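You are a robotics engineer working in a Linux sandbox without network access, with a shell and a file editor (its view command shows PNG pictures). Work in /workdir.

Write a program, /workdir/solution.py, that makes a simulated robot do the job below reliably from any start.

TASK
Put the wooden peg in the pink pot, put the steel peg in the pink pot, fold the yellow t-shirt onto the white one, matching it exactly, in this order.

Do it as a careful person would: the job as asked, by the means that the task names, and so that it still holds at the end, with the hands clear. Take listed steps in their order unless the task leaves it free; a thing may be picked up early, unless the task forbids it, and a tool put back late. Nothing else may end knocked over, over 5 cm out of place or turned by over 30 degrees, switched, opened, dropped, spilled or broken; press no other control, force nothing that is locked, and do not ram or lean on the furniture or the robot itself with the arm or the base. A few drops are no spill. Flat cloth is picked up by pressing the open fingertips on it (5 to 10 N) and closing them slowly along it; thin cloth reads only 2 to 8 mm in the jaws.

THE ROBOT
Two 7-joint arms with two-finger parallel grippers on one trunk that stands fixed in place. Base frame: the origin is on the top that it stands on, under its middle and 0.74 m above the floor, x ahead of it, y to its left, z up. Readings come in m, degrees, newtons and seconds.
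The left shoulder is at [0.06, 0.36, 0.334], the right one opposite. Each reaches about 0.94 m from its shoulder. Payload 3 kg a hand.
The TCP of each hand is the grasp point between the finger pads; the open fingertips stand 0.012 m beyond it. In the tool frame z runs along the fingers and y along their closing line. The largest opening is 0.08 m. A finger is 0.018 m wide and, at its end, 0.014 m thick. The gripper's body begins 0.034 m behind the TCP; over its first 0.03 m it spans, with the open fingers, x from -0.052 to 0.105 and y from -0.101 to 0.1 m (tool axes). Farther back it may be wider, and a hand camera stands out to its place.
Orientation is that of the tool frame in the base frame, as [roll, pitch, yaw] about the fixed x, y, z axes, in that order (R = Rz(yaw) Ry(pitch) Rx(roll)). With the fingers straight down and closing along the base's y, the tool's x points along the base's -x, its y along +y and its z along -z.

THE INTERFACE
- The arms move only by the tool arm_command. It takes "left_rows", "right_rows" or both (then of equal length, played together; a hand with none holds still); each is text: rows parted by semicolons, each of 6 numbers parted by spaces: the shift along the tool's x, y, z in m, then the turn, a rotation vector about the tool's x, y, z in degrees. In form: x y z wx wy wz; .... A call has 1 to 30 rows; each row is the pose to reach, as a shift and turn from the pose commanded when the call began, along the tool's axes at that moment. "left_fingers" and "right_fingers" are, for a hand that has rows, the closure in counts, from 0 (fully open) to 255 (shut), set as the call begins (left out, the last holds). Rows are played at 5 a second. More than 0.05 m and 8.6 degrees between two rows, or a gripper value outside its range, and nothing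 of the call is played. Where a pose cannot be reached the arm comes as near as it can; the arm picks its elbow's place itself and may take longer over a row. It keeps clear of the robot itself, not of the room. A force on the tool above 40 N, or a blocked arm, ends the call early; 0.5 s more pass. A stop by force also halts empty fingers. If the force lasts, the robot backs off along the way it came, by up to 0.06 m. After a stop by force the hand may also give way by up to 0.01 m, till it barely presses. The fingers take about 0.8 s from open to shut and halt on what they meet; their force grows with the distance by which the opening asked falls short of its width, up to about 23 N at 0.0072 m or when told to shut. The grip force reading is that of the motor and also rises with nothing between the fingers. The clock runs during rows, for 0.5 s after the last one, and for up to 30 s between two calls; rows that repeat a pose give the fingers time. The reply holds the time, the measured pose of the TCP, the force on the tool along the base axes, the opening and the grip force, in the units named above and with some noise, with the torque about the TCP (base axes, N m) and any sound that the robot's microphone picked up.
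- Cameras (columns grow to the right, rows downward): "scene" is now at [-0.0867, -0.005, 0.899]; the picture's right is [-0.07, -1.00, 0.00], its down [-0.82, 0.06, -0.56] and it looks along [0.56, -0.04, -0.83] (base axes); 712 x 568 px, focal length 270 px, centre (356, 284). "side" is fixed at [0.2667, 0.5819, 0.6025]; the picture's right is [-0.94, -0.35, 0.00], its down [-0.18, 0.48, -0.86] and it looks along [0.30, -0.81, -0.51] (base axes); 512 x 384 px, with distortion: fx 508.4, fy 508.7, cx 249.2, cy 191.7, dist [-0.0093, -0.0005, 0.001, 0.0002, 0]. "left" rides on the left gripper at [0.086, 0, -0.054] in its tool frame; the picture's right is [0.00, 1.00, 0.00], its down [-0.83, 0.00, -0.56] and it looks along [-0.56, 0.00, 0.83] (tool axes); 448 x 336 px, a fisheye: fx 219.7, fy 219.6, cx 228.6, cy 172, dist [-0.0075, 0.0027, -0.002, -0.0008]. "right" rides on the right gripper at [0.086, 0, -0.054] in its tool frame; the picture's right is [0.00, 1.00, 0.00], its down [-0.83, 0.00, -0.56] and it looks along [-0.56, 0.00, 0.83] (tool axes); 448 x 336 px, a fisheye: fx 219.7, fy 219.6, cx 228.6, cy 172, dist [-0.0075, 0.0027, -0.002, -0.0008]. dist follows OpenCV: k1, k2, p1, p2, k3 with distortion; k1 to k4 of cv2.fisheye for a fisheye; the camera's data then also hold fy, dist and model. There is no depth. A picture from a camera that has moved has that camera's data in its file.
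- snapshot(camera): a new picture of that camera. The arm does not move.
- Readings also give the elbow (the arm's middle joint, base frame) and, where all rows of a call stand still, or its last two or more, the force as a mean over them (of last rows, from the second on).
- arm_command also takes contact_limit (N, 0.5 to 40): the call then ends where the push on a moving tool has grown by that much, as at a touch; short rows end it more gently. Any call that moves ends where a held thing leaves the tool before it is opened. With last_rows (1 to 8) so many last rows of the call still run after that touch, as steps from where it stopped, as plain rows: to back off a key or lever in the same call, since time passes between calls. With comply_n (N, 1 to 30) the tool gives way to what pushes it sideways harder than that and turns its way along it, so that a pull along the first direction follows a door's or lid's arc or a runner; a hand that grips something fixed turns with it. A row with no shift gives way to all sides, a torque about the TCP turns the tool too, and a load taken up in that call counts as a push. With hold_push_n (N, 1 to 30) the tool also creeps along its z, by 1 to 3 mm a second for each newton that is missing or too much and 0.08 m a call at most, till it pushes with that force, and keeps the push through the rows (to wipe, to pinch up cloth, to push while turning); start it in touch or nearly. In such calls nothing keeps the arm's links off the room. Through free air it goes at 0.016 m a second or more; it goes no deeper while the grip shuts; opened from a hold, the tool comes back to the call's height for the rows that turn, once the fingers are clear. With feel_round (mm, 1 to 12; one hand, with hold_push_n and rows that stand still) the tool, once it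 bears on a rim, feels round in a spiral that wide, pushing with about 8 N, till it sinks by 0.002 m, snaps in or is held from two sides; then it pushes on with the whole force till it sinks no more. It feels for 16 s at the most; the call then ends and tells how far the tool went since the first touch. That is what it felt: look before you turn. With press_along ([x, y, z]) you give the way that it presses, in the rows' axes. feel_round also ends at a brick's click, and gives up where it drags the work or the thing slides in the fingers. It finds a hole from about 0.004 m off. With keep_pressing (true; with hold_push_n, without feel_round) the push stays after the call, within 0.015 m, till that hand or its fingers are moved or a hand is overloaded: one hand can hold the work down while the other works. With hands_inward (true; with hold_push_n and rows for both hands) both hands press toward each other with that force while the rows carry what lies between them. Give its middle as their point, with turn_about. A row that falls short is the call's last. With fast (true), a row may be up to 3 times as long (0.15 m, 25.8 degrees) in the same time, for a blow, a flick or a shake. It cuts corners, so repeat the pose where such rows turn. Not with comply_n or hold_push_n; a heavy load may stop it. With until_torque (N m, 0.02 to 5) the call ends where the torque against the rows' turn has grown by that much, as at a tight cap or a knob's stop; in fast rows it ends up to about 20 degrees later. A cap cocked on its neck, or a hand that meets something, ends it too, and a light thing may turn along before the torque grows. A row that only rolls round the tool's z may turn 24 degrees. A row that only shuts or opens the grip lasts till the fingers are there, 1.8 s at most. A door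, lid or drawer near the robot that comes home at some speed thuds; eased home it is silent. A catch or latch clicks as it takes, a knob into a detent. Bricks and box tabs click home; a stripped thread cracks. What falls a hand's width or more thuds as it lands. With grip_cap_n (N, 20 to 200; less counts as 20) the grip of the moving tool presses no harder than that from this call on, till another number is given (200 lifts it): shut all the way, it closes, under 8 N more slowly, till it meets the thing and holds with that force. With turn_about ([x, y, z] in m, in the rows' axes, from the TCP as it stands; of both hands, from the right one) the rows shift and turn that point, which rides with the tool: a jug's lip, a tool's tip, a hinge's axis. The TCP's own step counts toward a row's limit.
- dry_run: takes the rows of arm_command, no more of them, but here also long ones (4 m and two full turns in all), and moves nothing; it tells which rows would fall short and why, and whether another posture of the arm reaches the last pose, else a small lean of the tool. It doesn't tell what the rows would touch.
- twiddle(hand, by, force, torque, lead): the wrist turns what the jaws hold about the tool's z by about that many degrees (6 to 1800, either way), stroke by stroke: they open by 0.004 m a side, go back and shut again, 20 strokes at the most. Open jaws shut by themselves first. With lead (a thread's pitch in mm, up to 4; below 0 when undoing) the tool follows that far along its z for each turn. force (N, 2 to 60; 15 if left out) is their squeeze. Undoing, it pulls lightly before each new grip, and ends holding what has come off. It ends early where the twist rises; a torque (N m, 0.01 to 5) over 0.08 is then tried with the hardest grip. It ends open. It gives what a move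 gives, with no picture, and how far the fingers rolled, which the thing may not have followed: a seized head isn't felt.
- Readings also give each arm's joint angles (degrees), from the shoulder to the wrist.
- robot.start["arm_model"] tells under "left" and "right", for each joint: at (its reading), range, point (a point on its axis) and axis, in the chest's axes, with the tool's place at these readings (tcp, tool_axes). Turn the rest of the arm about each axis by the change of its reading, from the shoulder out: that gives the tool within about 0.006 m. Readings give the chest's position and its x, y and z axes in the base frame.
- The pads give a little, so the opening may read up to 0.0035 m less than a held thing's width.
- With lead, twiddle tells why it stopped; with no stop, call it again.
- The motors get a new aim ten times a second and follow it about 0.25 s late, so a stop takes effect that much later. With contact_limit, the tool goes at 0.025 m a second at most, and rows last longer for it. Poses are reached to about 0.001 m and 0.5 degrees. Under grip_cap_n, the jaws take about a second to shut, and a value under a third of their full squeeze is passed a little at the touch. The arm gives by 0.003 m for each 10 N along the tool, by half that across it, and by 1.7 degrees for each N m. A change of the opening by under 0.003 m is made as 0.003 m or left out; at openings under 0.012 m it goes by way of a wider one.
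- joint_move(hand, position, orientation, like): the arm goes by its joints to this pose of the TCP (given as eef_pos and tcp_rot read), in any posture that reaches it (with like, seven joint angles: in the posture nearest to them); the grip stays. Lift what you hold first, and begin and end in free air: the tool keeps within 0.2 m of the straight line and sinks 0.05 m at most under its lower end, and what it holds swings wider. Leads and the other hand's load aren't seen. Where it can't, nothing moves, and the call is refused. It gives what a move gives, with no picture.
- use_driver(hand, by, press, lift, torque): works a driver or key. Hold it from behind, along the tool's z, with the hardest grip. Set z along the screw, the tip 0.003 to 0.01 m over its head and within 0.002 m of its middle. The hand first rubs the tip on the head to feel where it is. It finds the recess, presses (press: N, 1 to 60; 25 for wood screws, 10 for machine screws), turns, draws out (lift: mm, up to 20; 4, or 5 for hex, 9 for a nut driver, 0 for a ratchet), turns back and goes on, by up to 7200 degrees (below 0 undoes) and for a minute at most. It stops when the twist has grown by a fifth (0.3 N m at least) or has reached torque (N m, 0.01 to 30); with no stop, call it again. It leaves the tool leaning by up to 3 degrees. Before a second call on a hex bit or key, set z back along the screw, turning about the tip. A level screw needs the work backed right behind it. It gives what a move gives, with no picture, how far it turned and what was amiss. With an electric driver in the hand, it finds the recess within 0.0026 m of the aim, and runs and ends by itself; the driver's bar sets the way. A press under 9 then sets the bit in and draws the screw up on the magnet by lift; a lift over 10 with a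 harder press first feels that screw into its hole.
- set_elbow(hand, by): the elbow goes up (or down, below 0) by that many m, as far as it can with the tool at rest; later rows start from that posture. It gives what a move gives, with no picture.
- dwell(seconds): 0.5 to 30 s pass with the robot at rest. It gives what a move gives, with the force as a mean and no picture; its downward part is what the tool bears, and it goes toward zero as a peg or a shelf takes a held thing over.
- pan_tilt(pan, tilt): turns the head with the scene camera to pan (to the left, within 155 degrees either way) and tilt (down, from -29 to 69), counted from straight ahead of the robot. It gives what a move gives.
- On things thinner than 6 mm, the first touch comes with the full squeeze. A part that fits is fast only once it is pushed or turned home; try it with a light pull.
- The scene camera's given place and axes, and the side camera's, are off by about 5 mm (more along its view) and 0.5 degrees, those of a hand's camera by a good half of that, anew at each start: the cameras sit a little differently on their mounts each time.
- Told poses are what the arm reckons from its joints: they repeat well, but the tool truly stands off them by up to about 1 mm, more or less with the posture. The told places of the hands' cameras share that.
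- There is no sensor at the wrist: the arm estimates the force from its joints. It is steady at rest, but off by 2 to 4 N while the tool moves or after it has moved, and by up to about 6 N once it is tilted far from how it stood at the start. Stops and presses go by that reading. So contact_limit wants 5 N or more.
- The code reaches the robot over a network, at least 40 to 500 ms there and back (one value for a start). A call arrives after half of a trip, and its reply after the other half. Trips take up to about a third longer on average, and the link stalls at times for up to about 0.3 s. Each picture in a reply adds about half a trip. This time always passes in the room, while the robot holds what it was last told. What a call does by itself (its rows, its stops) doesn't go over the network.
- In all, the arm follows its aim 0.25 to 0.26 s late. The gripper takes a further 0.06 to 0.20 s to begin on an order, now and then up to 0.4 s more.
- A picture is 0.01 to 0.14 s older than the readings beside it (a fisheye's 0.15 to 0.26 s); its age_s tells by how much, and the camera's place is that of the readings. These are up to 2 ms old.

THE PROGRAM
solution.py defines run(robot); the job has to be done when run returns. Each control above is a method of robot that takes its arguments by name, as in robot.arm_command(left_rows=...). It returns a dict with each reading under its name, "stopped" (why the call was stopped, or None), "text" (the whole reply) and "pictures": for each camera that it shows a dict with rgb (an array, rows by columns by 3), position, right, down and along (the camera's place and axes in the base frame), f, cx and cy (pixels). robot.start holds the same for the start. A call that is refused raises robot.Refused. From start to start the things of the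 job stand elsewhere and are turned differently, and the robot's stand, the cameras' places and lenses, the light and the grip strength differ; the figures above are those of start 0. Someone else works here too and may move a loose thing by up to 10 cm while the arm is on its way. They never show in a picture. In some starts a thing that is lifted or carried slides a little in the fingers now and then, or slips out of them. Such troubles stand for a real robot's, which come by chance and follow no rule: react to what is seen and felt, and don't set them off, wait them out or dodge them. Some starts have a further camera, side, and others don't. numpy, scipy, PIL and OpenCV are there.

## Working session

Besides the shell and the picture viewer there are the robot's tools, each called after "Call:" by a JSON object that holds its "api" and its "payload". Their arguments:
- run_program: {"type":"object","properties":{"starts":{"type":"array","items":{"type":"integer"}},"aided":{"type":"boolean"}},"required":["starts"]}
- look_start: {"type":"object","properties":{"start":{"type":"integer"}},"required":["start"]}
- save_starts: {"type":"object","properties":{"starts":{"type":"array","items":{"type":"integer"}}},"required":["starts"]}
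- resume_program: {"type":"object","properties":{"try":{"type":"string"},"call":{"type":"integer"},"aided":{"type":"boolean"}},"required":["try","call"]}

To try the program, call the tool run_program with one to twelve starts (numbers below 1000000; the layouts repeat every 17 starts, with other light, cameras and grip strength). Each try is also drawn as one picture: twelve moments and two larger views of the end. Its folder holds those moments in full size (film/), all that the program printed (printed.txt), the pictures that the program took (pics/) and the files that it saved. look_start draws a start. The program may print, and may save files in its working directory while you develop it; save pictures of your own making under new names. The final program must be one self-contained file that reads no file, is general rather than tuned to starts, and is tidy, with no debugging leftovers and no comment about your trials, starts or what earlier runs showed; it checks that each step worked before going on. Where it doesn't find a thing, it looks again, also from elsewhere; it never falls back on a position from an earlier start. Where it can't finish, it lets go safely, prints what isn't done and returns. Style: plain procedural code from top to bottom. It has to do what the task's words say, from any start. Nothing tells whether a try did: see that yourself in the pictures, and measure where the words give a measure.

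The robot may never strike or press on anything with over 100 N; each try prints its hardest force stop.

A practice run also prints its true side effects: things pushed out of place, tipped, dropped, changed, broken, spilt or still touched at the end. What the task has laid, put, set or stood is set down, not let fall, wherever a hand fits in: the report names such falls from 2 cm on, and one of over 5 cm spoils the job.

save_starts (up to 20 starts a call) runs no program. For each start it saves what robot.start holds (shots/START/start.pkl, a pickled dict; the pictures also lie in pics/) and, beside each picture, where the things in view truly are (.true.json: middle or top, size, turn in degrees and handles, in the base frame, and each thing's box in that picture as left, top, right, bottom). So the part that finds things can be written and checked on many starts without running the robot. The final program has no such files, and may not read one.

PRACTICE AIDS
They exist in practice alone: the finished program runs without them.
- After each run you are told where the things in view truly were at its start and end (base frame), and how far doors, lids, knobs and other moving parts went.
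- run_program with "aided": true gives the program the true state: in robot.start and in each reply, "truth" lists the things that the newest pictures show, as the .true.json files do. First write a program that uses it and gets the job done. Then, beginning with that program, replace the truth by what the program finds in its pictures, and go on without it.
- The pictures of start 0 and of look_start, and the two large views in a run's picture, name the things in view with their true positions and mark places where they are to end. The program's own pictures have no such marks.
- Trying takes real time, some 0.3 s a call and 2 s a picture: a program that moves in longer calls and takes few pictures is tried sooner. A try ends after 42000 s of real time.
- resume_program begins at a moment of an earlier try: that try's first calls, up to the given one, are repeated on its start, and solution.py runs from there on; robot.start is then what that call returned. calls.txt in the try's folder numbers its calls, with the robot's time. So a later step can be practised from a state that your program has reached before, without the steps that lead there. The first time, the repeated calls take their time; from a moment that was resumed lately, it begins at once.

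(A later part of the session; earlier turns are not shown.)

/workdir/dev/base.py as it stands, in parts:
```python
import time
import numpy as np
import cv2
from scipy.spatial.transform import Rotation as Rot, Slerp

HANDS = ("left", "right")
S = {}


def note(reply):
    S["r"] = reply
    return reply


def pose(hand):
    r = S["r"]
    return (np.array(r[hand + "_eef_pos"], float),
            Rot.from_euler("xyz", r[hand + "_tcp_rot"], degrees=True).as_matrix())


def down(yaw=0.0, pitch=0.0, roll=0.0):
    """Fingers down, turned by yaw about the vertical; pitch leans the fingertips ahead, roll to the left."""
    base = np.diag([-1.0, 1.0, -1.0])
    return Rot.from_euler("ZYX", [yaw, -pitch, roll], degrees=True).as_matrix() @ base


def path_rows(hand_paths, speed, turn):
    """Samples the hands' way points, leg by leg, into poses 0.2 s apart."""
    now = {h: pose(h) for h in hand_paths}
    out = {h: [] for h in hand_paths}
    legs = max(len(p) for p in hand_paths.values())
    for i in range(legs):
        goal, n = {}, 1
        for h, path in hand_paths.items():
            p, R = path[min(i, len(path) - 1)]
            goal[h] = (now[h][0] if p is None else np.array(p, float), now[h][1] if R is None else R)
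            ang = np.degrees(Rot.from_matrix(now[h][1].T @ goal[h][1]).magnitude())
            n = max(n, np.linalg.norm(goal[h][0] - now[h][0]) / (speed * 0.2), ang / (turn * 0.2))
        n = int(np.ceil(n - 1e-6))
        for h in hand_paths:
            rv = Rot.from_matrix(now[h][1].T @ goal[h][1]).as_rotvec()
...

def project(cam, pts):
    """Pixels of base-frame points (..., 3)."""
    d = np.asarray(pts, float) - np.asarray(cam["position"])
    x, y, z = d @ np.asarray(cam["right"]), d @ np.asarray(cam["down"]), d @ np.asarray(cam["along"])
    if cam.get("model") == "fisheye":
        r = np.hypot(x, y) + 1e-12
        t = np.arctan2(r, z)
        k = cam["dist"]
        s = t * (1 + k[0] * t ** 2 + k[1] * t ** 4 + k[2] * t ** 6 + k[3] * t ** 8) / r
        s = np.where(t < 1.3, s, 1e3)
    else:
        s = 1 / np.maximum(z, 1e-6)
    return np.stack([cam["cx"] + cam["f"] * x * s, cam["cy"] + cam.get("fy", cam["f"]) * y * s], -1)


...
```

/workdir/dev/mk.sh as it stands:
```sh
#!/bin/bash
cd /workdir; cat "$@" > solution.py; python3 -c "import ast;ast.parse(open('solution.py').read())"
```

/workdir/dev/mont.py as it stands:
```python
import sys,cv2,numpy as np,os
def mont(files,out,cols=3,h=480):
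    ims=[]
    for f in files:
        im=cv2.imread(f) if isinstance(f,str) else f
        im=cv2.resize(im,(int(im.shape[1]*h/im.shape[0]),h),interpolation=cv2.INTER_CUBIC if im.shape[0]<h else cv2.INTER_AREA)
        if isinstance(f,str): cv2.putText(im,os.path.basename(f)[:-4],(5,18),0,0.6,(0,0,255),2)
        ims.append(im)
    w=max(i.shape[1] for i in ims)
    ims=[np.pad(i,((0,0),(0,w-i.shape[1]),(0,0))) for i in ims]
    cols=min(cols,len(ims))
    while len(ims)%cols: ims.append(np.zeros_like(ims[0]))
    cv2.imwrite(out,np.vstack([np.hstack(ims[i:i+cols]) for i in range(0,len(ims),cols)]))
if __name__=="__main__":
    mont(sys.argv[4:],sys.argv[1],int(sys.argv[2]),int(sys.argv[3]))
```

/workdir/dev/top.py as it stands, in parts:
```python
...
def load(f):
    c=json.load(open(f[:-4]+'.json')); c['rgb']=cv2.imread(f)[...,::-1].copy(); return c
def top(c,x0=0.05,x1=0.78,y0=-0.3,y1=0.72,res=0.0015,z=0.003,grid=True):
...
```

View /workdir/v/m.png

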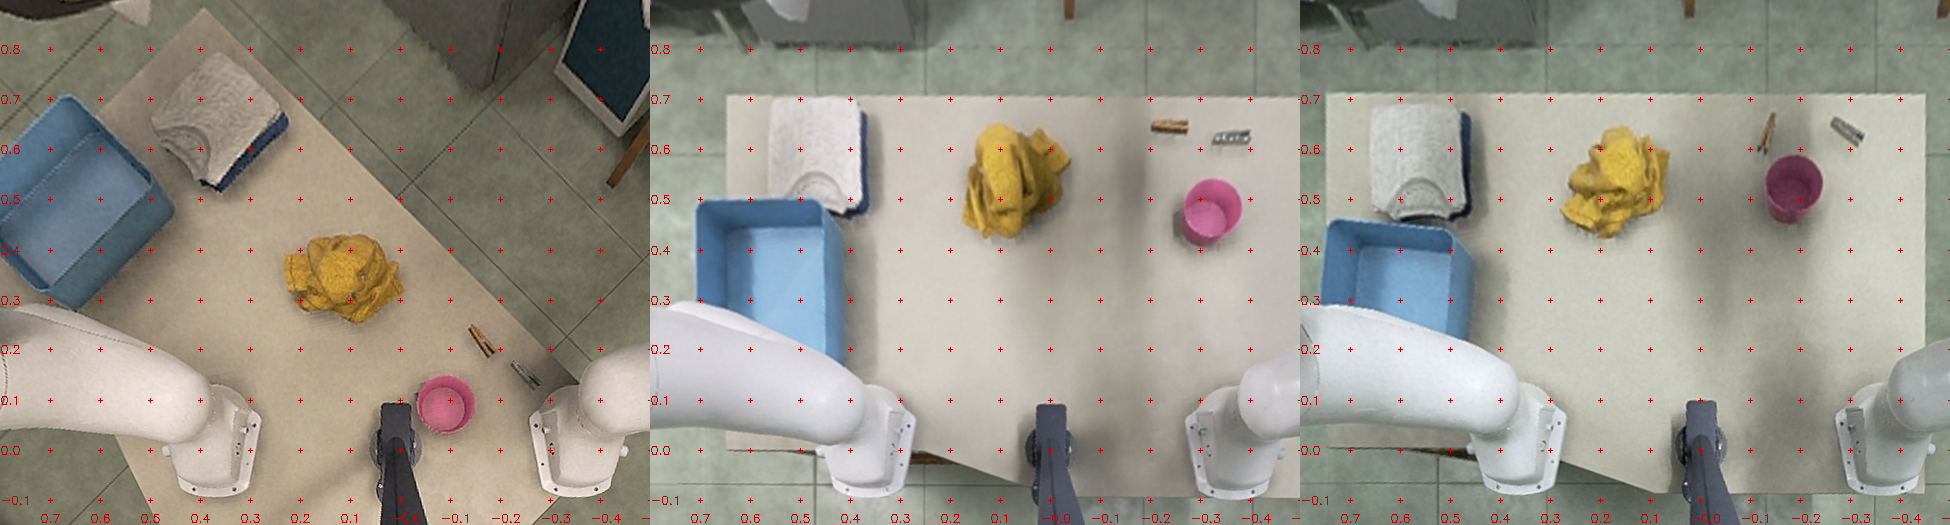

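```bash
cd /workdir; python3 - <<'EOF'
src=open('dev/base.py').read()
cam=src[src.index("def project"):]
open('dev/cam.py','w').write("\n\n"+cam)
open('dev/mot.py','w').write('''import time
import numpy as np
import cv2
from scipy.spatial.transform import Rotation as Rot

HANDS = ("left", "right")
SHOULDER = {"left": np.array([0.06, 0.36]), "right": np.array([0.06, -0.36])}
SIDE = {"left": 1, "right": -1}
S = {"aim": {}}


def unit(deg):
    return np.array([np.cos(np.radians(deg)), np.sin(np.radians(deg))])


def heading(v):
    return np.degrees(np.arctan2(v[1], v[0]))


def wrap(deg, period=360.0):
    return (deg + period / 2) % period - period / 2


def axes(q):
    """Tool axes of a pose [x, y, z, yaw, pitch, roll]: fingers down, leaning ahead by pitch and left by roll."""
    return Rot.from_euler("ZYX", [q[3], -q[4], q[5]], degrees=True).as_matrix() @ np.diag([-1.0, 1.0, -1.0])


def measured(hand):
    r = S["r"]
    R = Rot.from_euler("xyz", r[hand + "_tcp_rot"], degrees=True).as_matrix() @ np.diag([-1.0, 1.0, -1.0])
    yaw, pitch, roll = Rot.from_matrix(R).as_euler("ZYX", degrees=True)
    p = np.array(r[hand + "_eef_pos"], float)
    near = heading(p[:2] - SHOULDER[hand]) + SIDE[hand] * r[hand + "_joint angles"][6]
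    return np.array([*p, near + wrap(yaw - near), -pitch, roll])


def note(reply):
    S["r"] = reply
    for h in HANDS:
        now = measured(h)
        off = now - S["aim"].get(h, now + 1)
        loose = now[2] < 0.09
        if np.abs(off[:3]).max() > (0.012 if loose else 0.004) or np.abs(off[3:]).max() > (4 if loose else 1.8):
            if h in S["aim"]:
                say("   resync", h, off.round(3))
            S["aim"][h] = now
    return reply


def counts(width):
    return int(round(255 * (1 - width / 0.08)))


def sample(paths, speed=0.22, turn=38.0, start=None):
    """Poses 0.2 s apart along the hands' way points, the hands keeping step leg by leg."""
    now = {h: (start or S["aim"])[h] for h in paths}
    rows = {h: [] for h in paths}
    for i in range(max(len(p) for p in paths.values())):
        goal = {h: np.array(p[min(i, len(p) - 1)], float) for h, p in paths.items()}
        n = max(max(np.linalg.norm((goal[h] - now[h])[:3]) / speed, np.linalg.norm((goal[h] - now[h])[3:]) / turn) for h in paths)
        n = max(1, int(np.ceil(n / 0.2 - 1e-6)))
        for h in paths:
            rows[h] += [now[h] + (goal[h] - now[h]) * k / n for k in range(1, n + 1)]
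        now = goal
    return rows


def row_text(hand, rows):
    q0 = S["aim"][hand]
    R0 = axes(q0)
    return "; ".join("%.5f %.5f %.5f %.3f %.3f %.3f" % (*(R0.T @ (q - q0)[:3]), *Rot.from_matrix(R0.T @ axes(q)).as_rotvec(degrees=True))
                     for q in rows)


def play(rows, widths=None, **opts):
    n, i = len(next(iter(rows.values()))), 0
    while i < n:
        j = min(n, i + 30)
        while max(abs(q[3] - S["aim"][h][3]) for h in rows for q in rows[h][i:j]) > 165:
            j -= 1
        args = {h + "_rows": row_text(h, rows[h][i:j]) for h in rows}
        args.update({h + "_fingers": counts(w) for h, w in (widths or {}).items()})
        reply = S["robot"].arm_command(**args, **opts)
        for h in rows:
            S["aim"][h] = rows[h][j - 1]
        if reply["stopped"]:
            say("   stopped:", reply["stopped"])
            S["r"] = reply
            for h in rows:
                S["aim"][h] = measured(h)
            return note(reply)
        note(reply)
        i = j
    return reply


def move(paths, widths=None, speed=0.22, turn=38.0, **opts):
    return play(sample(paths, speed, turn), widths, **opts)


def join(*parts):
    return {h: sum((p[h] for p in parts), []) for h in parts[0]}


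def last(rows):
    return {h: r[-1] for h, r in rows.items()}


def snap(camera):
    r = S["robot"].snapshot(camera=camera)
    S["snap"] = r
    return r["pictures"][camera]


def say(*a):
    with open("log.txt", "a") as f:
        print(*a, file=f)


def tell(tag=""):
    r = S["r"]
    say("[%s] t=%.1f real=%.0f" % (tag, r["time_s"], time.time() - S["t0"]),
        *["| %s %s F%s w%.4f" % (h[0], " ".join("%.3f" % v if i < 3 else "%.0f" % v for i, v in enumerate(measured(h))), r[h + "_wrist_force"], r[h + "_gripper_width"]) for h in HANDS])


def truth(name):
    for src in (S.get("snap"), S["r"]):
        for t in (src or {}).get("truth", []):
            if t["name"].startswith(name):
                return t


def begin(robot):
    S["robot"] = robot
    S["t0"] = time.time()
    note(robot.start)
''')
EOF
cat > dev/e4.py <<'EOF'

import os

PRESS = 0.012


def pick_yaw(hand, closing, points, away=None):
    """Of the yaws that close the jaws along a heading, the one that suits joint 7 and keeps the camera from the other hand."""
    best = None
    for k in range(-3, 4):
        yaw = closing - 90 + 180 * k
        q7 = [SIDE[hand] * (yaw + d - heading(np.array(p[:2]) - SHOULDER[hand])) for p, d in points]
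        cost = 10 * max(0, max(q7) - 98, -188 - min(q7)) + 0.1 * abs(yaw - S["aim"][hand][3])
        if away is not None:
            cost += 100 * (unit(yaw) @ away)
        if best is None or cost < best[0]:
            best = (cost, yaw)
    return best[1]


def lean(yaw, toward, deg):
    """Pitch and roll that lean the fingertips toward a heading."""
    return [deg * np.cos(np.radians(toward - yaw)), deg * np.sin(np.radians(toward - yaw))]


def descend(grips, width, z=PRESS, high=0.13):
    """grips: hand -> (xy, yaw)."""
    rows = sample({h: [[*g[0], high, g[1], 0, 0], [*g[0], z + 0.02, g[1], 0, 0]] for h, g in grips.items()})
    rows = join(rows, sample({h: [[*g[0], z, g[1], 0, 0]] for h, g in grips.items()}, speed=0.04, start=last(rows)))
    play(rows, {h: width for h in grips})
    tell("pressed")


def closing_rows(grips, shift, n=7):
    out = {}
    for h in grips:
        q = S["aim"][h]
        d = np.array([*shift[h], 0, 0, 0, 0])
        out[h] = [q + d * f + [0, 0, 0.0003 * (i % 2), 0, 0, 0] for i, f in enumerate([0.5, 1] + [1] * (n - 2))]
    return out


def release(back, width=0.03, up=0.1):
    rows = {h: [S["aim"][h] + [0, 0, 0.0003 * (i % 2 + 1), 0, 0, 0] for i in range(4)] for h in back}
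    rows = join(rows, sample({h: [rows[h][-1] + [*back[h], 0.012, 0, 0, 0]] for h in back}, speed=0.08, start=last(rows)))
    rows = join(rows, sample({h: [[*rows[h][-1][:2], up + rows[h][-1][2], rows[h][-1][3], 0, 0]] for h in back}, start=last(rows)))
    play(rows, {h: width for h in back})


def look(c, tag):
    move({"left": [[0.5, 0.42, 0.3, S["aim"]["left"][3], 0, 0]], "right": [[0.45, -0.3, 0.3, S["aim"]["right"][3], 0, 0]]})
    snap("scene")
    move({"left": [[c[0] + 0.05, c[1] + 0.02, 0.42, -90, -20, 0]]})
    snap("left")
    t = truth("yellow")
    say(tag, {k: v for k, v in t.items() if k not in ("name", "box")})
    tell(tag)
    return t


def assign(a, b):
    ca = sum(np.linalg.norm(p[:2] - SHOULDER[h]) ** 2 for h, p in (("left", a), ("right", b)))
    cb = sum(np.linalg.norm(p[:2] - SHOULDER[h]) ** 2 for h, p in (("left", b), ("right", a)))
    return {"left": a, "right": b} if ca < cb else {"left": b, "right": a}


def fold_over(pts, n, line, P, end_z=0.022):
    """pts: hand -> edge point; n: direction of the fold; line: a point on the crease."""
    W, bite = P["W"], P["bite"]
    grips, r = {}, {}
    for h in pts:
        other = pts["left" if h == "right" else "right"] if len(pts) == 2 else None
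        away = None if other is None else (pts[h] - other) / np.linalg.norm(pts[h] - other) * (1 if np.linalg.norm(pts[h] - other) < 0.26 else 0.1)
        r[h] = (line - pts[h]) @ n
        grips[h] = (pts[h] + n * (bite - W / 2), pick_yaw(h, heading(n), [(pts[h], 0), (pts[h] + 2 * r[h] * n, 0)], away))
    descend(grips, W)
    rows = closing_rows(grips, {h: n * (W / 2 - 0.004) for h in grips})
    steps = max(8, int(max(r.values()) / 0.014))
    for h in grips:
        q = rows[h][-1]
        a = r[h] - bite
        for t in np.linspace(0, 1, steps + 1)[1:]:
            s = (1 - np.cos(np.pi * t)) / 2
            z = PRESS + (end_z - PRESS) * t + P["arc"] * a * np.sin(np.pi * t)
            rows[h].append(np.array([*(q[:2] + n * s * (2 * a + P["over"])), z, q[3], *lean(q[3], heading(-n), P["tilt"] * np.clip(2 * t - 1, 0, 1) if steps > 12 else P["tilt"] * t)]))
    play(rows, {h: 0 for h in grips})
    tell("folded")
    snap("scene")
    release({h: n * 0.02 for h in grips})


def run(robot):
    begin(robot)
    key = int(os.getcwd().split("start")[-1])
    P = dict(W=0.035, bite=0.02, arc=0.75, over=0.0, tilt=20, closing="across")
    P.update({2: {}, 5: dict(bite=0.028, W=0.04), 12: dict(tilt=0, over=0.008), 8: {}, 3: dict(bite=0.015, W=0.03, tilt=25), 13: dict(W=0.05, bite=0.03, arc=0.9, over=0.008)}[key])
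    say(key, P)
    typeB = key in (3, 8)
    oc = np.array(truth("yellow")["own_corners"])[:, :2]
    pts = assign(oc[2], oc[3])
    u = (pts["left"] - pts["right"]) / np.linalg.norm(pts["left"] - pts["right"])
    ang = heading(u) - 90
    descend({h: (pts[h] - SIDE[h] * 0.006 * u, ang - 90 * SIDE[h]) for h in HANDS}, 0.05, z=0.0125, high=0.16)
    rows = closing_rows(pts, {h: np.zeros(2) for h in HANDS})
    cy = 0.14
    way = lambda x, z, half, cy=cy: {h: [x, cy + SIDE[h] * half, z, -90 * SIDE[h], 0, 0] for h in HANDS}
    legs = [{h: rows[h][-1] + [*(SIDE[h] * 0.02 * u), 0.08, 0, 0, 0] for h in HANDS}, way(0.36, 0.38, 0.195), way(0.33, 0.32, 0.2), way(0.64, 0.035, 0.2)]
    play(join(rows, sample({h: [l[h] for l in legs] for h in HANDS}, start=last(rows))), {h: 0 for h in HANDS})
    tell("laid")
    release({h: np.array([0.02, 0]) for h in HANDS}, 0.05)
    t = look([0.48, cy], "open")
    oc = np.array(t["own_corners"])[:, :2]
    pts = assign(oc[0], oc[1])
    u = (pts["left"] - pts["right"]) / np.linalg.norm(pts["left"] - pts["right"])
    ang = heading(u) - 90
    n = unit(ang)
    descend({h: (pts[h] - SIDE[h] * 0.014 * u + n * (P["bite"] - P["W"] / 2), ang - 90 * SIDE[h]) for h in HANDS}, P["W"])
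    rows = closing_rows(pts, {h: n * 0.01 for h in HANDS})
    half = np.linalg.norm(pts["left"] - pts["right"]) / 2 - 0.014
    if typeB:
        a, d, hem = 35, 215, np.array([0.265, 0.0])
    else:
        a, d, hem = 8, 8, np.array([0.665, 0.14])
    way = lambda s, z, tilt: {h: [*(hem + unit(d) * s + SIDE[h] * half * unit(a + 90)), z, a - 90 * SIDE[h], *lean(a - 90 * SIDE[h], d + 180, tilt)] for h in HANDS}
    legs = [{h: rows[h][-1] + [*(n * 0.08), 0.2, 0, 0, 0] for h in HANDS}, way(-0.25, 0.5, 0), way(-0.45, 0.5, 0 if typeB else 35)]
    play(join(rows, sample({h: [l[h] for l in legs] for h in HANDS}, start=last(rows))), {h: 0 for h in HANDS})
    tell("hang"); snap("scene"); snap("side")
    legs = [way(-0.45, 0.44, 0 if typeB else 35), way(-0.07, 0.07, 10), way(0, 0.022, 10)]
    move({h: [l[h] for l in legs] for h in HANDS})
    tell("laid")
    release({h: unit(d) * 0.02 for h in HANDS})
    t = look(hem - unit(d) * 0.21, "flat")
    oc, neck = np.array(t["own_corners"])[:, :2], np.array(t["neck"])[:2]
    mid = (oc[0] + oc[1]) / 2
    ax = (neck - mid) / np.linalg.norm(neck - mid)
    v = np.array([-ax[1], ax[0]])
    for sign in (1, -1):
        hemp = max(oc[:2], key=lambda p: sign * (p - mid) @ v) + ax * 0.014
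        slv = max(oc[2:], key=lambda p: sign * (p - mid) @ v)
        fold_over(assign(hemp, slv), -sign * v, mid + sign * v * 0.088, P)
        t = look(mid + ax * 0.21, "side")
        oc = np.array(t["own_corners"])[:, :2]
    neck = np.array(t["neck"])[:2]
    L = (neck - mid) @ ax
    fold_over(assign(mid + v * 0.068, mid - v * 0.068), ax, mid + ax * L / 2, dict(P, W=0.04, bite=0.025), end_z=0.032)
    t = look(mid + ax * 0.32, "half")
    cs = np.array(t["corners"])[:, :2]
    s = sorted((cs - mid) @ ax)
    lat = (cs - mid) @ v
    e = mid + ax * (s[0] + s[1]) / 2 + v * (lat.max() + lat.min()) / 2
    move({"left": [[0.5, 0.5, 0.3, S["aim"]["left"][3], 0, 0]]})
    snap("left")
    w = truth("folded white")
    pc, pa = np.array(w["centre"][:2]), unit(w["yaw"] - 90)
    turn = wrap(heading(pa) - heading(ax))
    if abs(turn) > 120:
        turn = turn % 360 - 360
    yaw = pick_yaw("left", heading(ax), [(e, 0), (pc + pa * 0.11, turn)])
    descend({"left": (e + ax * 0.008, yaw)}, 0.055, z=0.014)
    rows = closing_rows(["left"], {"left": ax * 0.015})
    y2 = yaw + turn
    path = [[*(e + ax * 0.08), 0.14, yaw, 0, 0], [*(e + ax * 0.2), 0.3, yaw, 0, 0], [*(pc - pa * 0.12), 0.32, y2, 0, 0]]
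    play(join(rows, sample({"left": path}, start=last(rows))), {"left": 0})
    tell("hang"); snap("scene"); snap("side"); snap("left")
    say(truth("yellow"))
    move({"left": [[*(pc - pa * 0.115), 0.27, y2, 0, 0], [*(pc + pa * 0.04), 0.115, y2, *lean(y2, heading(-pa), 20)], [*(pc + pa * 0.095), 0.07, y2, *lean(y2, heading(-pa), 30)]]}, speed=0.12)
    tell("on pile"); snap("scene")
    release({"left": pa * 0.035}, 0.045)
    move({"left": [[pc[0] + 0.0, pc[1], 0.3, 0, -20, 0]]})
    snap("left"); snap("scene"); say(truth("yellow")); say(truth("folded white")); tell("end")
EOF
dev/mk.sh dev/mot.py dev/cam.py dev/e4.py
cat > dev/fake.py <<'EOF'
"""A kinematic stand-in for the robot: checks rows and catches slips in the code before a real try."""
import numpy as np, pickle, json, os, sys
from scipy.spatial.transform import Rotation as Rot
class Fake:
    class Refused(Exception): pass
    def __init__(s, start, truths=None):
        s.start=pickle.load(open(f'/workdir/shots/{start}/start.pkl','rb'))
        s.truth=json.load(open(f'/workdir/shots/{start}/pics/000_scene.true.json'))['things']
        s.start['truth']=s.truth
        s.r=dict(s.start); s.t=0; s.truths=truths or []; s.log=[]
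        s.p={h:np.array(s.r[h+'_eef_pos']) for h in ('left','right')}
        s.R={h:Rot.from_euler('xyz',s.r[h+'_tcp_rot'],degrees=True) for h in ('left','right')}
        s.yaw={h:0.0 for h in s.p}
    def arm_command(s,**a):
        n=None
        for h in s.p:
            if h+'_rows' not in a:
                assert h+'_fingers' not in a; continue
            rows=np.array([[float(v) for v in r.split()] for r in a[h+'_rows'].split(';')])
            assert 1<=len(rows)<=30 and n in (None,len(rows)); n=len(rows)
            k=3 if a.get('fast') else 1
            pp,pr=np.zeros(3),Rot.identity()
            for r in rows:
                R=Rot.from_rotvec(r[3:],degrees=True)
                assert np.linalg.norm(r[:3]-pp)<=0.05*k,(h,r,pp)
                assert np.degrees((pr.inv()*R).magnitude())<=8.6*k,(h,np.degrees((pr.inv()*R).magnitude()))
                pp,pr=r[:3],R
                M=(s.R[h]*R).as_matrix(); y=np.degrees(np.arctan2(-M[1,0],-M[0,0]))
                s.yaw[h]+=(y-s.yaw[h]+180)%360-180
                p=s.p[h]+s.R[h].apply(pp); sg=1 if h=='left' else -1
                d=p[:2]-[0.06,0.36*sg]; q7=sg*(s.yaw[h]-np.degrees(np.arctan2(d[1],d[0])))
                if not -200<q7<110 or not 0.26<np.hypot(*d)<0.795: s.log.append((round(s.t,1),h,p.round(2).tolist(),round(q7),round(np.hypot(*d),2)))
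            s.p[h]=p; s.R[h]=s.R[h]*pr
            s.r[h+'_eef_pos']=p.tolist(); s.r[h+'_tcp_rot']=s.R[h].as_euler('xyz',degrees=True).tolist()
            s.r[h+'_joint angles']=[0]*6+[q7]
            if h+'_fingers' in a: s.r[h+'_gripper_width']=max(0.005,0.08*(1-a[h+'_fingers']/255))
        s.t+=n*0.2+0.8; s.r['time_s']=s.t
        return dict(s.r)
    def snapshot(s,camera):
        if camera=='left' and s.truths: s.truth=s.truths.pop(0)
        return dict(s.r,truth=s.truth)
    def dwell(s,seconds): return dict(s.r)
    def pan_tilt(s,**a): return dict(s.r)
EOF
mkdir -p /tmp/f_start2 /tmp/f_start8; cat > dev/t2.py <<'EOF'
import sys,os,importlib; sys.path[:0]=['/workdir/dev','/workdir']
from fake import *
for k,hem,d in((2,(0.665,0.14),8),(8,(0.265,0),215)):
    import solution; importlib.reload(solution); U=solution.unit
    os.chdir(f'/tmp/f_start{k}')
    hem=np.array(hem);P=lambda a,b:[*(hem-U(d)*a+U(d+90)*b),0]
    W=dict(name='folded white',centre=[0.55,0.55,0],yaw=90)
    f=[dict(name='yellow',own_corners=[P(0,.157),P(0,-.157),P(.32,.23),P(.32,-.23)],neck=P(.42,0),corners=[P(.21,.09),P(.21,-.09),P(.43,.09),P(.43,-.09)]),W]
    F=Fake(k,[[dict(name='yellow',own_corners=[[.36,.3,0],[.38,-.02,0],[.64,.3,0],[.64,0,0]])],f])
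    solution.run(F); print(F.t,F.log[::3])
EOF
python3 dev/t2.py
```

```text
127.80000000000001 [(23.2, 'left', [0.28, 0.23, 0.5], -52, np.float64(0.25)), (28.8, 'left', [0.2, 0.22, 0.47], -37, np.float64(0.2)), (28.8, 'left', [0.26, 0.23, 0.38], -49, np.float64(0.24)), (58.4, 'right', [0.61, 0.24, 0.14], -126, np.float64(0.82)), (63.6, 'left', [0.32, 0.32, 0.06], 17, np.float64(0.26)), (63.6, 'left', [0.32, 0.32, 0.02], 17, np.float64(0.26)), (63.6, 'right', [0.63, 0.29, 0.13], -139, np.float64(0.87)), (63.6, 'right', [0.63, 0.29, 0.03], -139, np.float64(0.87)), (63.6, 'right', [0.63, 0.29, 0.01], -139, np.float64(0.87)), (66.0, 'right', [0.63, 0.28, 0.01], -140, np.float64(0.86)), (66.0, 'right', [0.63, 0.28, 0.01], -140, np.float64(0.86)), (66.0, 'right', [0.63, 0.27, 0.04], -140, np.float64(0.85)), (66.0, 'right', [0.64, 0.23, 0.05], -142, np.float64(0.83)), (66.0, 'right', [0.64, 0.19, 0.04], -145, np.float64(0.8)), (70.2, 'right', [0.65, 0.18, 0.02], -145, np.float64(0.8)), (70.2, 'right', [0.65, 0.18, 0.02], -145, np.float64(0.8)), (104.8, 'left', [0.45, 0.11, 0.13], 131, np.float64(0.46)), (104.8, 'left', [0.45, 0.11, 0.03], 131, np.float64(0.46)), (104.8, 'left', [0.45, 0.11, 0.01], 131, np.float64(0.46)), (107.6, 'left', [0.43, 0.11, 0.01], 132, np.float64(0.45)), (107.6, 'left', [0.43, 0.11, 0.01], 132, np.float64(0.45)), (107.6, 'left', [0.41, 0.1, 0.08], 135, np.float64(0.43)), (107.6, 'left', [0.35, 0.1, 0.17], 140, np.float64(0.39)), (107.6, 'left', [0.28, 0.09, 0.27], 149, np.float64(0.35)), (107.6, 'left', [0.27, 0.12, 0.3], 131, np.float64(0.32))]
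113.40000000000002 [(23.2, 'right', [0.72, 0.14, 0.5], -88, np.float64(0.82)), (28.8, 'right', [0.69, 0.12, 0.41], -88, np.float64(0.8))]
```

```bash
cd /workdir; python3 - <<'EOF'
s=open('dev/e4.py').read()
s=s.replace('''    ca = sum(np.linalg.norm(p[:2] - SHOULDER[h]) ** 2 for h, p in (("left", a), ("right", b)))
    cb = sum(np.linalg.norm(p[:2] - SHOULDER[h]) ** 2 for h, p in (("left", b), ("right", a)))''','''    cost = lambda r: r * r + 50 * max(0, r - 0.77, 0.3 - r)
    ca = sum(cost(np.linalg.norm(p[:2] - SHOULDER[h])) for h, p in (("left", a), ("right", b)))
    cb = sum(cost(np.linalg.norm(p[:2] - SHOULDER[h])) for h, p in (("left", b), ("right", a)))''')
s=s.replace("0 if typeB else 35","25 if typeB else 35")
s=s.replace('''    if abs(turn) > 120:
        turn = turn % 360 - 360
    yaw = pick_yaw("left", heading(ax), [(e, 0), (pc + pa * 0.11, turn)])
''','''    opts = []
    for tn in (turn, turn - 360, turn + 360):
        y = pick_yaw("left", heading(ax), [(e, 0), (pc + pa * 0.11, tn)])
        opts.append((max(abs(y - heading(e - SHOULDER["left"]) + 45), abs(y + tn - heading(pc - SHOULDER["left"]) + 45)), y, tn))
    _, yaw, turn = min(opts)
''')
s=s.replace("[*(e + ax * 0.08), 0.14, yaw, 0, 0], [*(e + ax * 0.2), 0.3, yaw, 0, 0]","[*(e + ax * 0.06), 0.14, yaw, 0, 0], [*(e + ax * 0.11), 0.28, yaw, 0, 0]")
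s=s.replace("a, d, hem = 8, 8, np.array([0.665, 0.14])","a, d, hem = 5, 5, np.array([0.67, 0.11])")
open('dev/e4.py','w').write(s)
EOF
dev/mk.sh dev/mot.py dev/cam.py dev/e4.py; sed -i 's/(0.665,0.14),8/(0.67,0.11),5/' dev/t2.py; python3 dev/t2.py
```

```text
120.0 [(23.2, 'left', [0.25, 0.22, 0.5], -48, np.float64(0.24)), (28.8, 'left', [0.21, 0.22, 0.44], -41, np.float64(0.21))]
113.00000000000003 [(23.2, 'right', [0.72, 0.14, 0.5], -88, np.float64(0.82)), (28.8, 'right', [0.69, 0.12, 0.41], -88, np.float64(0.8))]
```

Call:
{"api": "run_program", "payload": {"starts": [2,5,12,13,3,8], "aided": true}}

```text
start 2: the program ran to its end; ended at 141 s after 55 calls; force stops 0; side effects: none; picture: runs/005_start2/film.png
truly, at the start (base frame, m): wooden peg middle [0.631, -0.171, 0.008], turned -175.0 degrees; pink pot middle [0.473, -0.267, 0.025], turned 109.0 degrees; steel peg middle [0.615, -0.311, 0.008], turned -99.0 degrees; yellow t-shirt middle [0.523, 0.179, 0.032], its own corners (two of the hem, then the upper outer ends) [[0.444, 0.175, 0.001], [0.516, 0.183, 0.001], [0.572, 0.081, 0.001], [0.468, 0.256, 0.001]], the middle of its top edge [0.607, 0.157, 0.005], 20% lying open
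truly, at the end (base frame, m): wooden peg middle [0.631, -0.171, 0.008], turned -175.0 degrees; pink pot middle [0.473, -0.267, 0.025], turned 109.0 degrees; steel peg middle [0.615, -0.311, 0.008], turned -99.0 degrees; yellow t-shirt middle [0.56, 0.591, 0.06], its own corners (two of the hem, then the upper outer ends) [[0.49, 0.527, 0.05], [0.478, 0.636, 0.043], [0.544, 0.561, 0.074], [0.562, 0.62, 0.059]], the middle of its top edge [0.469, 0.573, 0.044], 25% lying open; folded white t-shirt middle [0.541, 0.594, 0.031], turned 92.0 degrees; folded blue t-shirt middle [0.543, 0.59, 0.01], turned 90.0 degrees; blue washing trug middle [0.237, 0.592, 0.043], turned 2.0 degrees

start 5: the program ran to its end; ended at 151 s after 55 calls; force stops 0; side effects: none; picture: runs/005_start5/film.png
truly, at the start (base frame, m): wooden peg middle [0.612, -0.142, 0.008], turned 103.0 degrees; pink pot middle [0.467, -0.243, 0.025], turned -39.0 degrees; steel peg middle [0.609, -0.268, 0.008], turned 94.0 degrees; yellow t-shirt middle [0.523, 0.179, 0.032], its own corners (two of the hem, then the upper outer ends) [[0.444, 0.175, 0.001], [0.516, 0.183, 0.001], [0.572, 0.081, 0.001], [0.468, 0.256, 0.001]], the middle of its top edge [0.607, 0.157, 0.005], 20% lying open
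truly, at the end (base frame, m): wooden peg middle [0.612, -0.142, 0.008], turned 103.0 degrees; pink pot middle [0.467, -0.243, 0.025], turned -39.0 degrees; steel peg middle [0.609, -0.268, 0.008], turned 94.0 degrees; yellow t-shirt middle [0.555, 0.528, 0.062], its own corners (two of the hem, then the upper outer ends) [[0.462, 0.446, 0.038], [0.498, 0.543, 0.054], [0.575, 0.496, 0.063], [0.434, 0.499, 0.035]], the middle of its top edge [0.476, 0.513, 0.043], 24% lying open; folded white t-shirt middle [0.552, 0.539, 0.031], turned 95.0 degrees; folded blue t-shirt middle [0.551, 0.533, 0.01], turned 92.0 degrees; blue washing trug middle [0.225, 0.583, 0.043], turned 9.0 degrees

start 12: the program crashed; ended at 106 s after 43 calls; force stops 0; side effects: ws tee is still touched; picture: runs/005_start12/film.png
truly, at the start (base frame, m): wooden peg middle [0.608, -0.166, 0.008], turned 148.0 degrees; pink pot middle [0.485, -0.224, 0.025], turned 111.0 degrees; steel peg middle [0.617, -0.29, 0.008], turned 46.0 degrees; yellow t-shirt middle [0.523, 0.179, 0.032], its own corners (two of the hem, then the upper outer ends) [[0.444, 0.175, 0.001], [0.516, 0.183, 0.001], [0.572, 0.081, 0.001], [0.468, 0.256, 0.001]], the middle of its top edge [0.607, 0.157, 0.005], 20% lying open
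truly, at the end (base frame, m): wooden peg middle [0.608, -0.166, 0.008], turned 148.0 degrees; pink pot middle [0.485, -0.224, 0.025], turned 111.0 degrees; steel peg middle [0.617, -0.29, 0.008], turned 46.0 degrees; yellow t-shirt middle [0.376, 0.092, 0.014], its own corners (two of the hem, then the upper outer ends) [[0.263, 0.12, 0.03], [0.259, 0.059, 0.01], [0.375, 0.126, 0.006], [0.367, 0.045, 0.013]], the middle of its top edge [0.269, 0.086, 0.003], 26% lying open; blue washing trug middle [0.242, 0.581, 0.043], turned -10.0 degrees
Traceback (most recent call last):
  File "solution.py", line 327, in run
    pc, pa = np.array(w["centre"][:2]), unit(w["yaw"] - 90)
                      ~^^^^^^^^^^
TypeError: 'NoneType' object is not subscriptable

start 13: the program crashed; ended at 74 s after 27 calls; force stops 0; side effects: none; picture: runs/005_start13/film.png
truly, at the start (base frame, m): wooden peg middle [0.607, -0.152, 0.008], turned 179.0 degrees; pink pot middle [0.476, -0.206, 0.025], turned 101.0 degrees; steel peg middle [0.65, -0.306, 0.008], turned 108.0 degrees; yellow t-shirt middle [0.523, 0.179, 0.032], its own corners (two of the hem, then the upper outer ends) [[0.444, 0.175, 0.001], [0.516, 0.183, 0.001], [0.572, 0.081, 0.001], [0.468, 0.256, 0.001]], the middle of its top edge [0.607, 0.157, 0.005], 20% lying open
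truly, at the end (base frame, m): wooden peg middle [0.607, -0.152, 0.008], turned 179.0 degrees; pink pot middle [0.476, -0.206, 0.025], turned 101.0 degrees; steel peg middle [0.65, -0.306, 0.008], turned 108.0 degrees; yellow t-shirt middle [0.472, 0.136, 0.006], its own corners (two of the hem, then the upper outer ends) [[0.672, 0.259, 0.021], [0.687, 0.084, 0.022], [0.376, 0.128, 0.008], [0.368, 0.321, 0.014]], the middle of its top edge [0.274, 0.094, 0.003], 72% lying open; folded white t-shirt middle [0.551, 0.566, 0.031], turned 95.0 degrees; folded blue t-shirt middle [0.55, 0.56, 0.01], turned 92.0 degrees
Traceback (most recent call last):
  File "solution.py", line 313, in run
    fold_over(assign(hemp, slv), -sign * v, mid + sign * v * 0.088, P)
    ~~~~~~~~~^^^^^^^^^^^^^^^^^^^^^^^^^^^^^^^^^^^^^^^^^^^^^^^^^^^^^^^^^
  File "solution.py", line 259, in fold_over
    play(rows, {h: 0 for h in grips})
    ~~~~^^^^^^^^^^^^^^^^^^^^^^^^^^^^^
  File "solution.py", line 84, in play
    reply = S["robot"].arm_command(**args, **opts)
Refused: row 8 steps farther than a row can; nothing moved

start 3: the program ran to its end; ended at 146 s after 54 calls; force stops 1, the hardest at 77 N; side effects: none; picture: runs/005_start3/film.png
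truly, at the start (base frame, m): wooden peg middle [0.613, -0.123, 0.008], turned -54.0 degrees; pink pot middle [0.47, -0.215, 0.025], turned -54.0 degrees; steel peg middle [0.607, -0.271, 0.008], turned 59.0 degrees; yellow t-shirt middle [0.517, 0.161, 0.032], its own corners (two of the hem, then the upper outer ends) [[0.596, 0.165, 0.001], [0.524, 0.157, 0.001], [0.468, 0.259, 0.001], [0.572, 0.084, 0.001]], the middle of its top edge [0.433, 0.183, 0.005], 20% lying open; folded white t-shirt middle [0.54, 0.539, 0.031], turned 87.0 degrees; folded blue t-shirt middle [0.541, 0.539, 0.01], turned 84.0 degrees
truly, at the end (base frame, m): wooden peg middle [0.613, -0.123, 0.008], turned -54.0 degrees; pink pot middle [0.471, -0.215, 0.025], turned -54.0 degrees; steel peg middle [0.607, -0.271, 0.008], turned 59.0 degrees; yellow t-shirt middle [0.57, 0.54, 0.062], its own corners (two of the hem, then the upper outer ends) [[0.495, 0.503, 0.046], [0.504, 0.548, 0.048], [0.548, 0.617, 0.062], [0.577, 0.538, 0.061]], the middle of its top edge [0.485, 0.54, 0.045], 23% lying open; folded white t-shirt middle [0.54, 0.539, 0.031], turned 87.0 degrees; folded blue t-shirt middle [0.541, 0.539, 0.01], turned 84.0 degrees; blue washing trug middle [0.238, 0.601, 0.043], turned -1.0 degrees

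start 8: the program ran to its end; ended at 123 s after 54 calls; force stops 0; side effects: none; picture: runs/005_start8/film.png
truly, at the start (base frame, m): wooden peg middle [0.616, -0.16, 0.008], turned 155.0 degrees; pink pot middle [0.473, -0.251, 0.025], turned -40.0 degrees; steel peg middle [0.654, -0.275, 0.008], turned 90.0 degrees; yellow t-shirt middle [0.517, 0.161, 0.032], its own corners (two of the hem, then the upper outer ends) [[0.596, 0.165, 0.001], [0.524, 0.157, 0.001], [0.468, 0.259, 0.001], [0.572, 0.084, 0.001]], the middle of its top edge [0.433, 0.183, 0.005], 20% lying open; folded white t-shirt middle [0.552, 0.528, 0.031], turned 96.0 degrees; folded blue t-shirt middle [0.552, 0.521, 0.01], turned 93.0 degrees
truly, at the end (base frame, m): wooden peg middle [0.616, -0.16, 0.008], turned 155.0 degrees; pink pot middle [0.473, -0.251, 0.025], turned -40.0 degrees; steel peg middle [0.654, -0.275, 0.008], turned 90.0 degrees; yellow t-shirt middle [0.566, 0.534, 0.064], its own corners (two of the hem, then the upper outer ends) [[0.542, 0.44, 0.045], [0.567, 0.542, 0.043], [0.409, 0.494, 0.083], [0.581, 0.56, 0.055]], the middle of its top edge [0.48, 0.541, 0.043], 25% lying open; folded white t-shirt middle [0.552, 0.528, 0.031], turned 96.0 degrees; folded blue t-shirt middle [0.552, 0.521, 0.01], turned 93.0 degrees; blue washing trug middle [0.265, 0.617, 0.043], turned 0.0 degrees
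```

```bash
cd /workdir; cut -c1-260 runs/005_start2/log.txt; ls runs/005_start2/pics | grep png | tr '\n' ' '; grep -B2 -A2 stopped runs/005_start3/log.txt | cut -c1-300; grep -c resync runs/005_*/log.txt
```

```text
2 {'W': 0.035, 'bite': 0.02, 'arc': 0.75, 'over': 0.0, 'tilt': 20, 'closing': 'across'}
[pressed] t=5.0 real=93 | l 0.472 0.251 0.016 -59 0 -0 F[-1.3, 1.4, 10.9] w0.0499 | r 0.569 0.087 0.015 121 -0 -0 F[-1.6, 1.4, 5.1] w0.0499
[laid] t=13.3 real=416 | l 0.640 0.340 0.035 -90 -0 -0 F[-0.3, -1.1, -0.1] w0.0048 | r 0.639 -0.059 0.035 90 0 0 F[-1.9, 1.3, -1.9] w0.0043
open {'centre': [0.571, 0.158, 0.007], 'corners': [[0.661, 0.363, 0.01], [0.38, 0.309, 0.002], [0.383, -0.001, 0.005], [0.648, -0.075, 0.014]], 'top_z': 0.037, 'own_corners': [[0.38, 0.309, 0.002], [0.383, -0.001, 0.005], [0.636, -0.068, 0.014], [0.655, 0.346,
[open] t=20.9 real=467 | l 0.530 0.159 0.420 -90 -20 0 F[0.1, -0.4, -1.2] w0.0499 | r 0.450 -0.301 0.300 90 0 0 F[0.9, 0.4, -0.8] w0.0503
[pressed] t=24.8 real=485 | l 0.384 0.295 0.014 -90 -0 0 F[0.1, 0.4, 5.4] w0.0349 | r 0.385 0.014 0.014 91 0 -0 F[-1.1, -2.1, 6.8] w0.0352
[hang] t=31.0 real=592 | l 0.210 0.211 0.499 -85 -0 -35 F[1.1, -0.6, -0.3] w0.0025 | r 0.234 -0.070 0.500 95 0 35 F[-1.2, 1.1, -0.8] w0.0018
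[laid] t=36.3 real=685 | l 0.658 0.249 0.022 -85 0 -10 F[-0.4, -1.4, -0.3] w0.0025 | r 0.682 -0.031 0.022 95 -0 10 F[-0.4, -1.0, 1.3] w0.0018
flat {'centre': [0.462, 0.096, 0.004], 'corners': [[0.673, 0.26, 0.016], [0.355, 0.324, 0.01], [0.372, -0.151, 0.012], [0.698, -0.036, 0.002]], 'top_z': 0.024, 'own_corners': [[0.665, 0.255, 0.016], [0.69, -0.038, 0.008], [0.376, -0.14, 0.016], [0.357, 0.304, 
[flat] t=49.6 real=805 | l 0.510 0.112 0.420 -90 -20 -0 F[0.1, -0.9, -0.4] w0.0306 | r 0.450 -0.300 0.301 95 -0 0 F[-1.2, -1.2, 1.3] w0.0298
[pressed] t=54.3 real=832 | l 0.676 -0.036 0.014 -176 -0 -0 F[1.6, -0.8, 2.7] w0.0355 | r 0.376 -0.138 0.015 4 -0 0 F[-0.8, -1.7, 7.6] w0.0347
[folded] t=59.1 real=970 | l 0.670 0.055 0.021 -176 -0 20 F[1.6, 0.7, 2.5] w0.0027 | r 0.359 0.116 0.023 4 -0 -20 F[0.0, -1.4, 1.2] w0.0025
side {'centre': [0.462, 0.129, 0.006], 'corners': [[0.678, 0.261, 0.014], [0.355, 0.325, 0.01], [0.258, 0.032, 0.002], [0.698, 0.026, 0.006]], 'top_z': 0.028, 'own_corners': [[0.67, 0.256, 0.015], [0.675, 0.079, 0.019], [0.354, 0.136, 0.013], [0.358, 0.305, 0.
[side] t=69.2 real=1058 | l 0.518 0.114 0.420 -90 -20 -0 F[0.2, 1.0, -1.4] w0.0297 | r 0.449 -0.299 0.300 4 -0 -0 F[1.5, -1.1, 1.1] w0.0306
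[pressed] t=74.8 real=1087 | l 0.657 0.252 0.014 -176 -0 0 F[1.0, -0.5, 5.9] w0.0347 | r 0.358 0.304 0.015 4 0 -0 F[-0.5, -0.6, 4.3] w0.0347
[folded] t=78.6 real=1168 | l 0.662 0.160 0.022 -176 -0 -20 F[1.4, -0.4, 2.4] w0.0029 | r 0.372 0.071 0.023 4 -0 20 F[0.2, 1.3, 1.6] w0.0030
side {'centre': [0.465, 0.09, 0.009], 'corners': [[0.687, 0.195, 0.003], [0.272, 0.16, 0.009], [0.26, 0.016, 0.002], [0.699, 0.021, 0.006]], 'top_z': 0.038, 'own_corners': [[0.678, 0.13, 0.009], [0.676, 0.074, 0.019], [0.354, 0.116, 0.012], [0.378, 0.058, 0.02
[side] t=88.4 real=1255 | l 0.518 0.115 0.420 -90 -20 -0 F[0.8, 0.0, -0.3] w0.0298 | r 0.450 -0.300 0.300 4 -0 0 F[-0.3, -2.1, 1.3] w0.0300
[pressed] t=94.3 real=1281 | l 0.669 0.175 0.015 -86 0 -0 F[-0.1, 0.0, 10.2] w0.0399 | r 0.678 0.041 0.017 94 0 0 F[-0.8, -2.2, 7.7] w0.0402
[folded] t=99.4 real=1386 | l 0.289 0.151 0.032 -86 -0 20 F[1.1, 0.7, 1.0] w0.0029 | r 0.297 0.015 0.032 94 0 -20 F[-0.2, -1.7, 2.0] w0.0034
   stopped: stopped in row 8 (left hand): the arm was blocked (arm near the robot's body); the commanded pose is now the measured one
   stopped: stopped in row 2 (left hand): the arm was blocked (arm near the robot's body); the commanded pose is now the measured one
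half {'centre': [0.376, 0.089, 0.014], 'corners': [[0.463, 0.176, 0.008], [0.261, 0.192, 0.017], [0.259, 0.012, 0.01], [0.468, 0.002, 0.016]], 'top_z': 0.043, 'own_corners': [[0.26, 0.148, 0.022], [0.26, 0.03, 0.003], [0.356, 0.116, 0.01], [0.38, 0.057, 0.016]
[half] t=112.2 real=1583 | l 0.408 0.106 0.420 -90 -20 0 F[0.3, -0.7, -0.6] w0.0298 | r 0.283 0.000 0.067 94 0 -17 F[-0.6, -1.7, 0.9] w0.0304
[pressed] t=119.4 real=1619 | l 0.456 0.102 0.019 -87 -0 -1 F[1.6, 1.1, 13.5] w0.0549 | r 0.283 0.001 0.067 94 0 -17 F[-0.5, -1.2, 0.0] w0.0304
[hang] t=129.2 real=1865 | l 0.421 0.589 0.320 92 0 0 F[1.8, -1.0, -1.2] w0.0043 | r 0.283 0.001 0.067 94 0 -17 F[-0.8, -1.6, -0.1] w0.0304
{'name': 'yellow t-shirt', 'centre': [0.423, 0.585, 0.226], 'corners': [[0.492, 0.616, 0.101], [0.378, 0.665, 0.273], [0.384, 0.527, 0.289], [0.484, 0.533, 0.138]], 'top_z': 0.332, 'own_corners': [[0.435, 0.535, 0.123], [0.471, 0.632, 0.082], [0.405, 0.568, 0.
[on pile] t=133.8 real=1978 | l 0.636 0.596 0.070 92 -0 30 F[-1.4, -0.2, 1.3] w0.0042 | r 0.283 0.000 0.067 94 0 -17 F[-0.6, -1.9, -0.2] w0.0304
{'name': 'yellow t-shirt', 'centre': [0.56, 0.591, 0.06], 'corners': [[0.606, 0.701, 0.052], [0.447, 0.645, 0.063], [0.489, 0.503, 0.072], [0.663, 0.534, 0.072]], 'top_z': 0.092, 'own_corners': [[0.49, 0.527, 0.05], [0.478, 0.636, 0.043], [0.544, 0.561, 0.074]
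{'name': 'folded white t-shirt', 'centre': [0.541, 0.594, 0.031], 'size': [0.189, 0.229, 0.021], 'yaw': 92.0, 'tilt': 0, 'foot_top_z': [0.021, 0.042]}
[end] t=140.6 real=2051 | l 0.541 0.593 0.300 -0 -20 0 F[0.3, 0.0, -1.2] w0.0442 | r 0.283 0.000 0.067 94 0 -17 F[-0.2, -1.6, -0.9] w0.0304
000_left.png 000_right.png 000_scene.png 000_side.png 008_scene.png 010_left.png 015_scene.png 016_side.png 022_scene.png 024_left.png 028_scene.png 032_scene.png 034_left.png 038_scene.png 042_scene.png 044_left.png 049_scene.png 053_scene.png 055_left.png 058_left.png 063_scene.png 064_side.png 065_left.png 067_scene.png 070_left.png 071_scene.png side {'centre': [0.467, 0.096, 0.007], 'corners': [[0.56, 0.291, 0.011], [0.217, 0.064, 0.014], [0.356, -0.135, 0.013], [0.667, 0.086, 0.004]], 'top_z': 0.037, 'own_corners': [[0.356, -0.135, 0.013], [0.252, 0.014, 0.016], [0.499, 0.184, 0.021], [0.622, 0.011, 0.01]], 'lies_open': 0.71, 'neck': [0.6
[side] t=72.4 real=1091 | l 0.484 0.139 0.419 -90 -20 -0 F[-0.3, 1.6, 1.1] w0.0295 | r 0.450 -0.300 0.301 35 -0 -0 F[0.9, 0.0, 0.4] w0.0301
   stopped: stopped in row 14 (right hand): the force on the tool passed its limit at 77 N (the readings are from after the stop); the commanded pose is now the measured one
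[pressed] t=76.9 real=1118 | l 0.623 0.011 0.017 -145 -0 0 F[-0.3, 0.6, 3.1] w0.0295 | r 0.367 -0.127 0.017 35 -0 -0 F[1.1, -0.3, 1.1] w0.0301
[folded] t=81.1 real=1214 | l 0.508 0.172 0.025 -145 -0 25 F[1.2, -1.7, 14.0] w0.0034 | r 0.293 -0.022 0.021 35 0 -25 F[1.9, 0.6, 2.7] w0.0019
runs/005_start12/log.txt:6
runs/005_start13/log.txt:2
runs/005_start2/log.txt:0
runs/005_start3/log.txt:5
runs/005_start5/log.txt:0
runs/005_start8/log.txt:8
```

```bash
cd /workdir; cat > dev/seq.py <<'EOF'
import sys,glob; sys.path.insert(0,'/workdir/dev')
from top import *
from mont import mont
ims=[]
for s in sys.argv[2:]:
    fs=sorted(glob.glob(f'runs/{s}/pics/*_left.png'))[1:]
    row=[]
    for f in fs[:5]:
        im=top(load(f),x0=0.1,x1=0.74,y0=-0.2,y1=0.44,res=0.0018); cv2.putText(im,s+' '+f.split('/')[-1][:3],(25,18),0,0.5,(0,0,255),1); row.append(im)
    while len(row)<5: row.append(np.zeros_like(row[0]))
    im=top(load(fs[-1]),x0=0.35,x1=0.75,y0=0.35,y1=0.75,res=0.4/row[0].shape[0],z=0.05); row.append(im)
    ims+=row
mont(ims,sys.argv[1],6,330)
EOF
python3 dev/seq.py v/m.png 005_start2 005_start5 005_start12 005_start13 005_start3 005_start8
```

```text
(no output)
```

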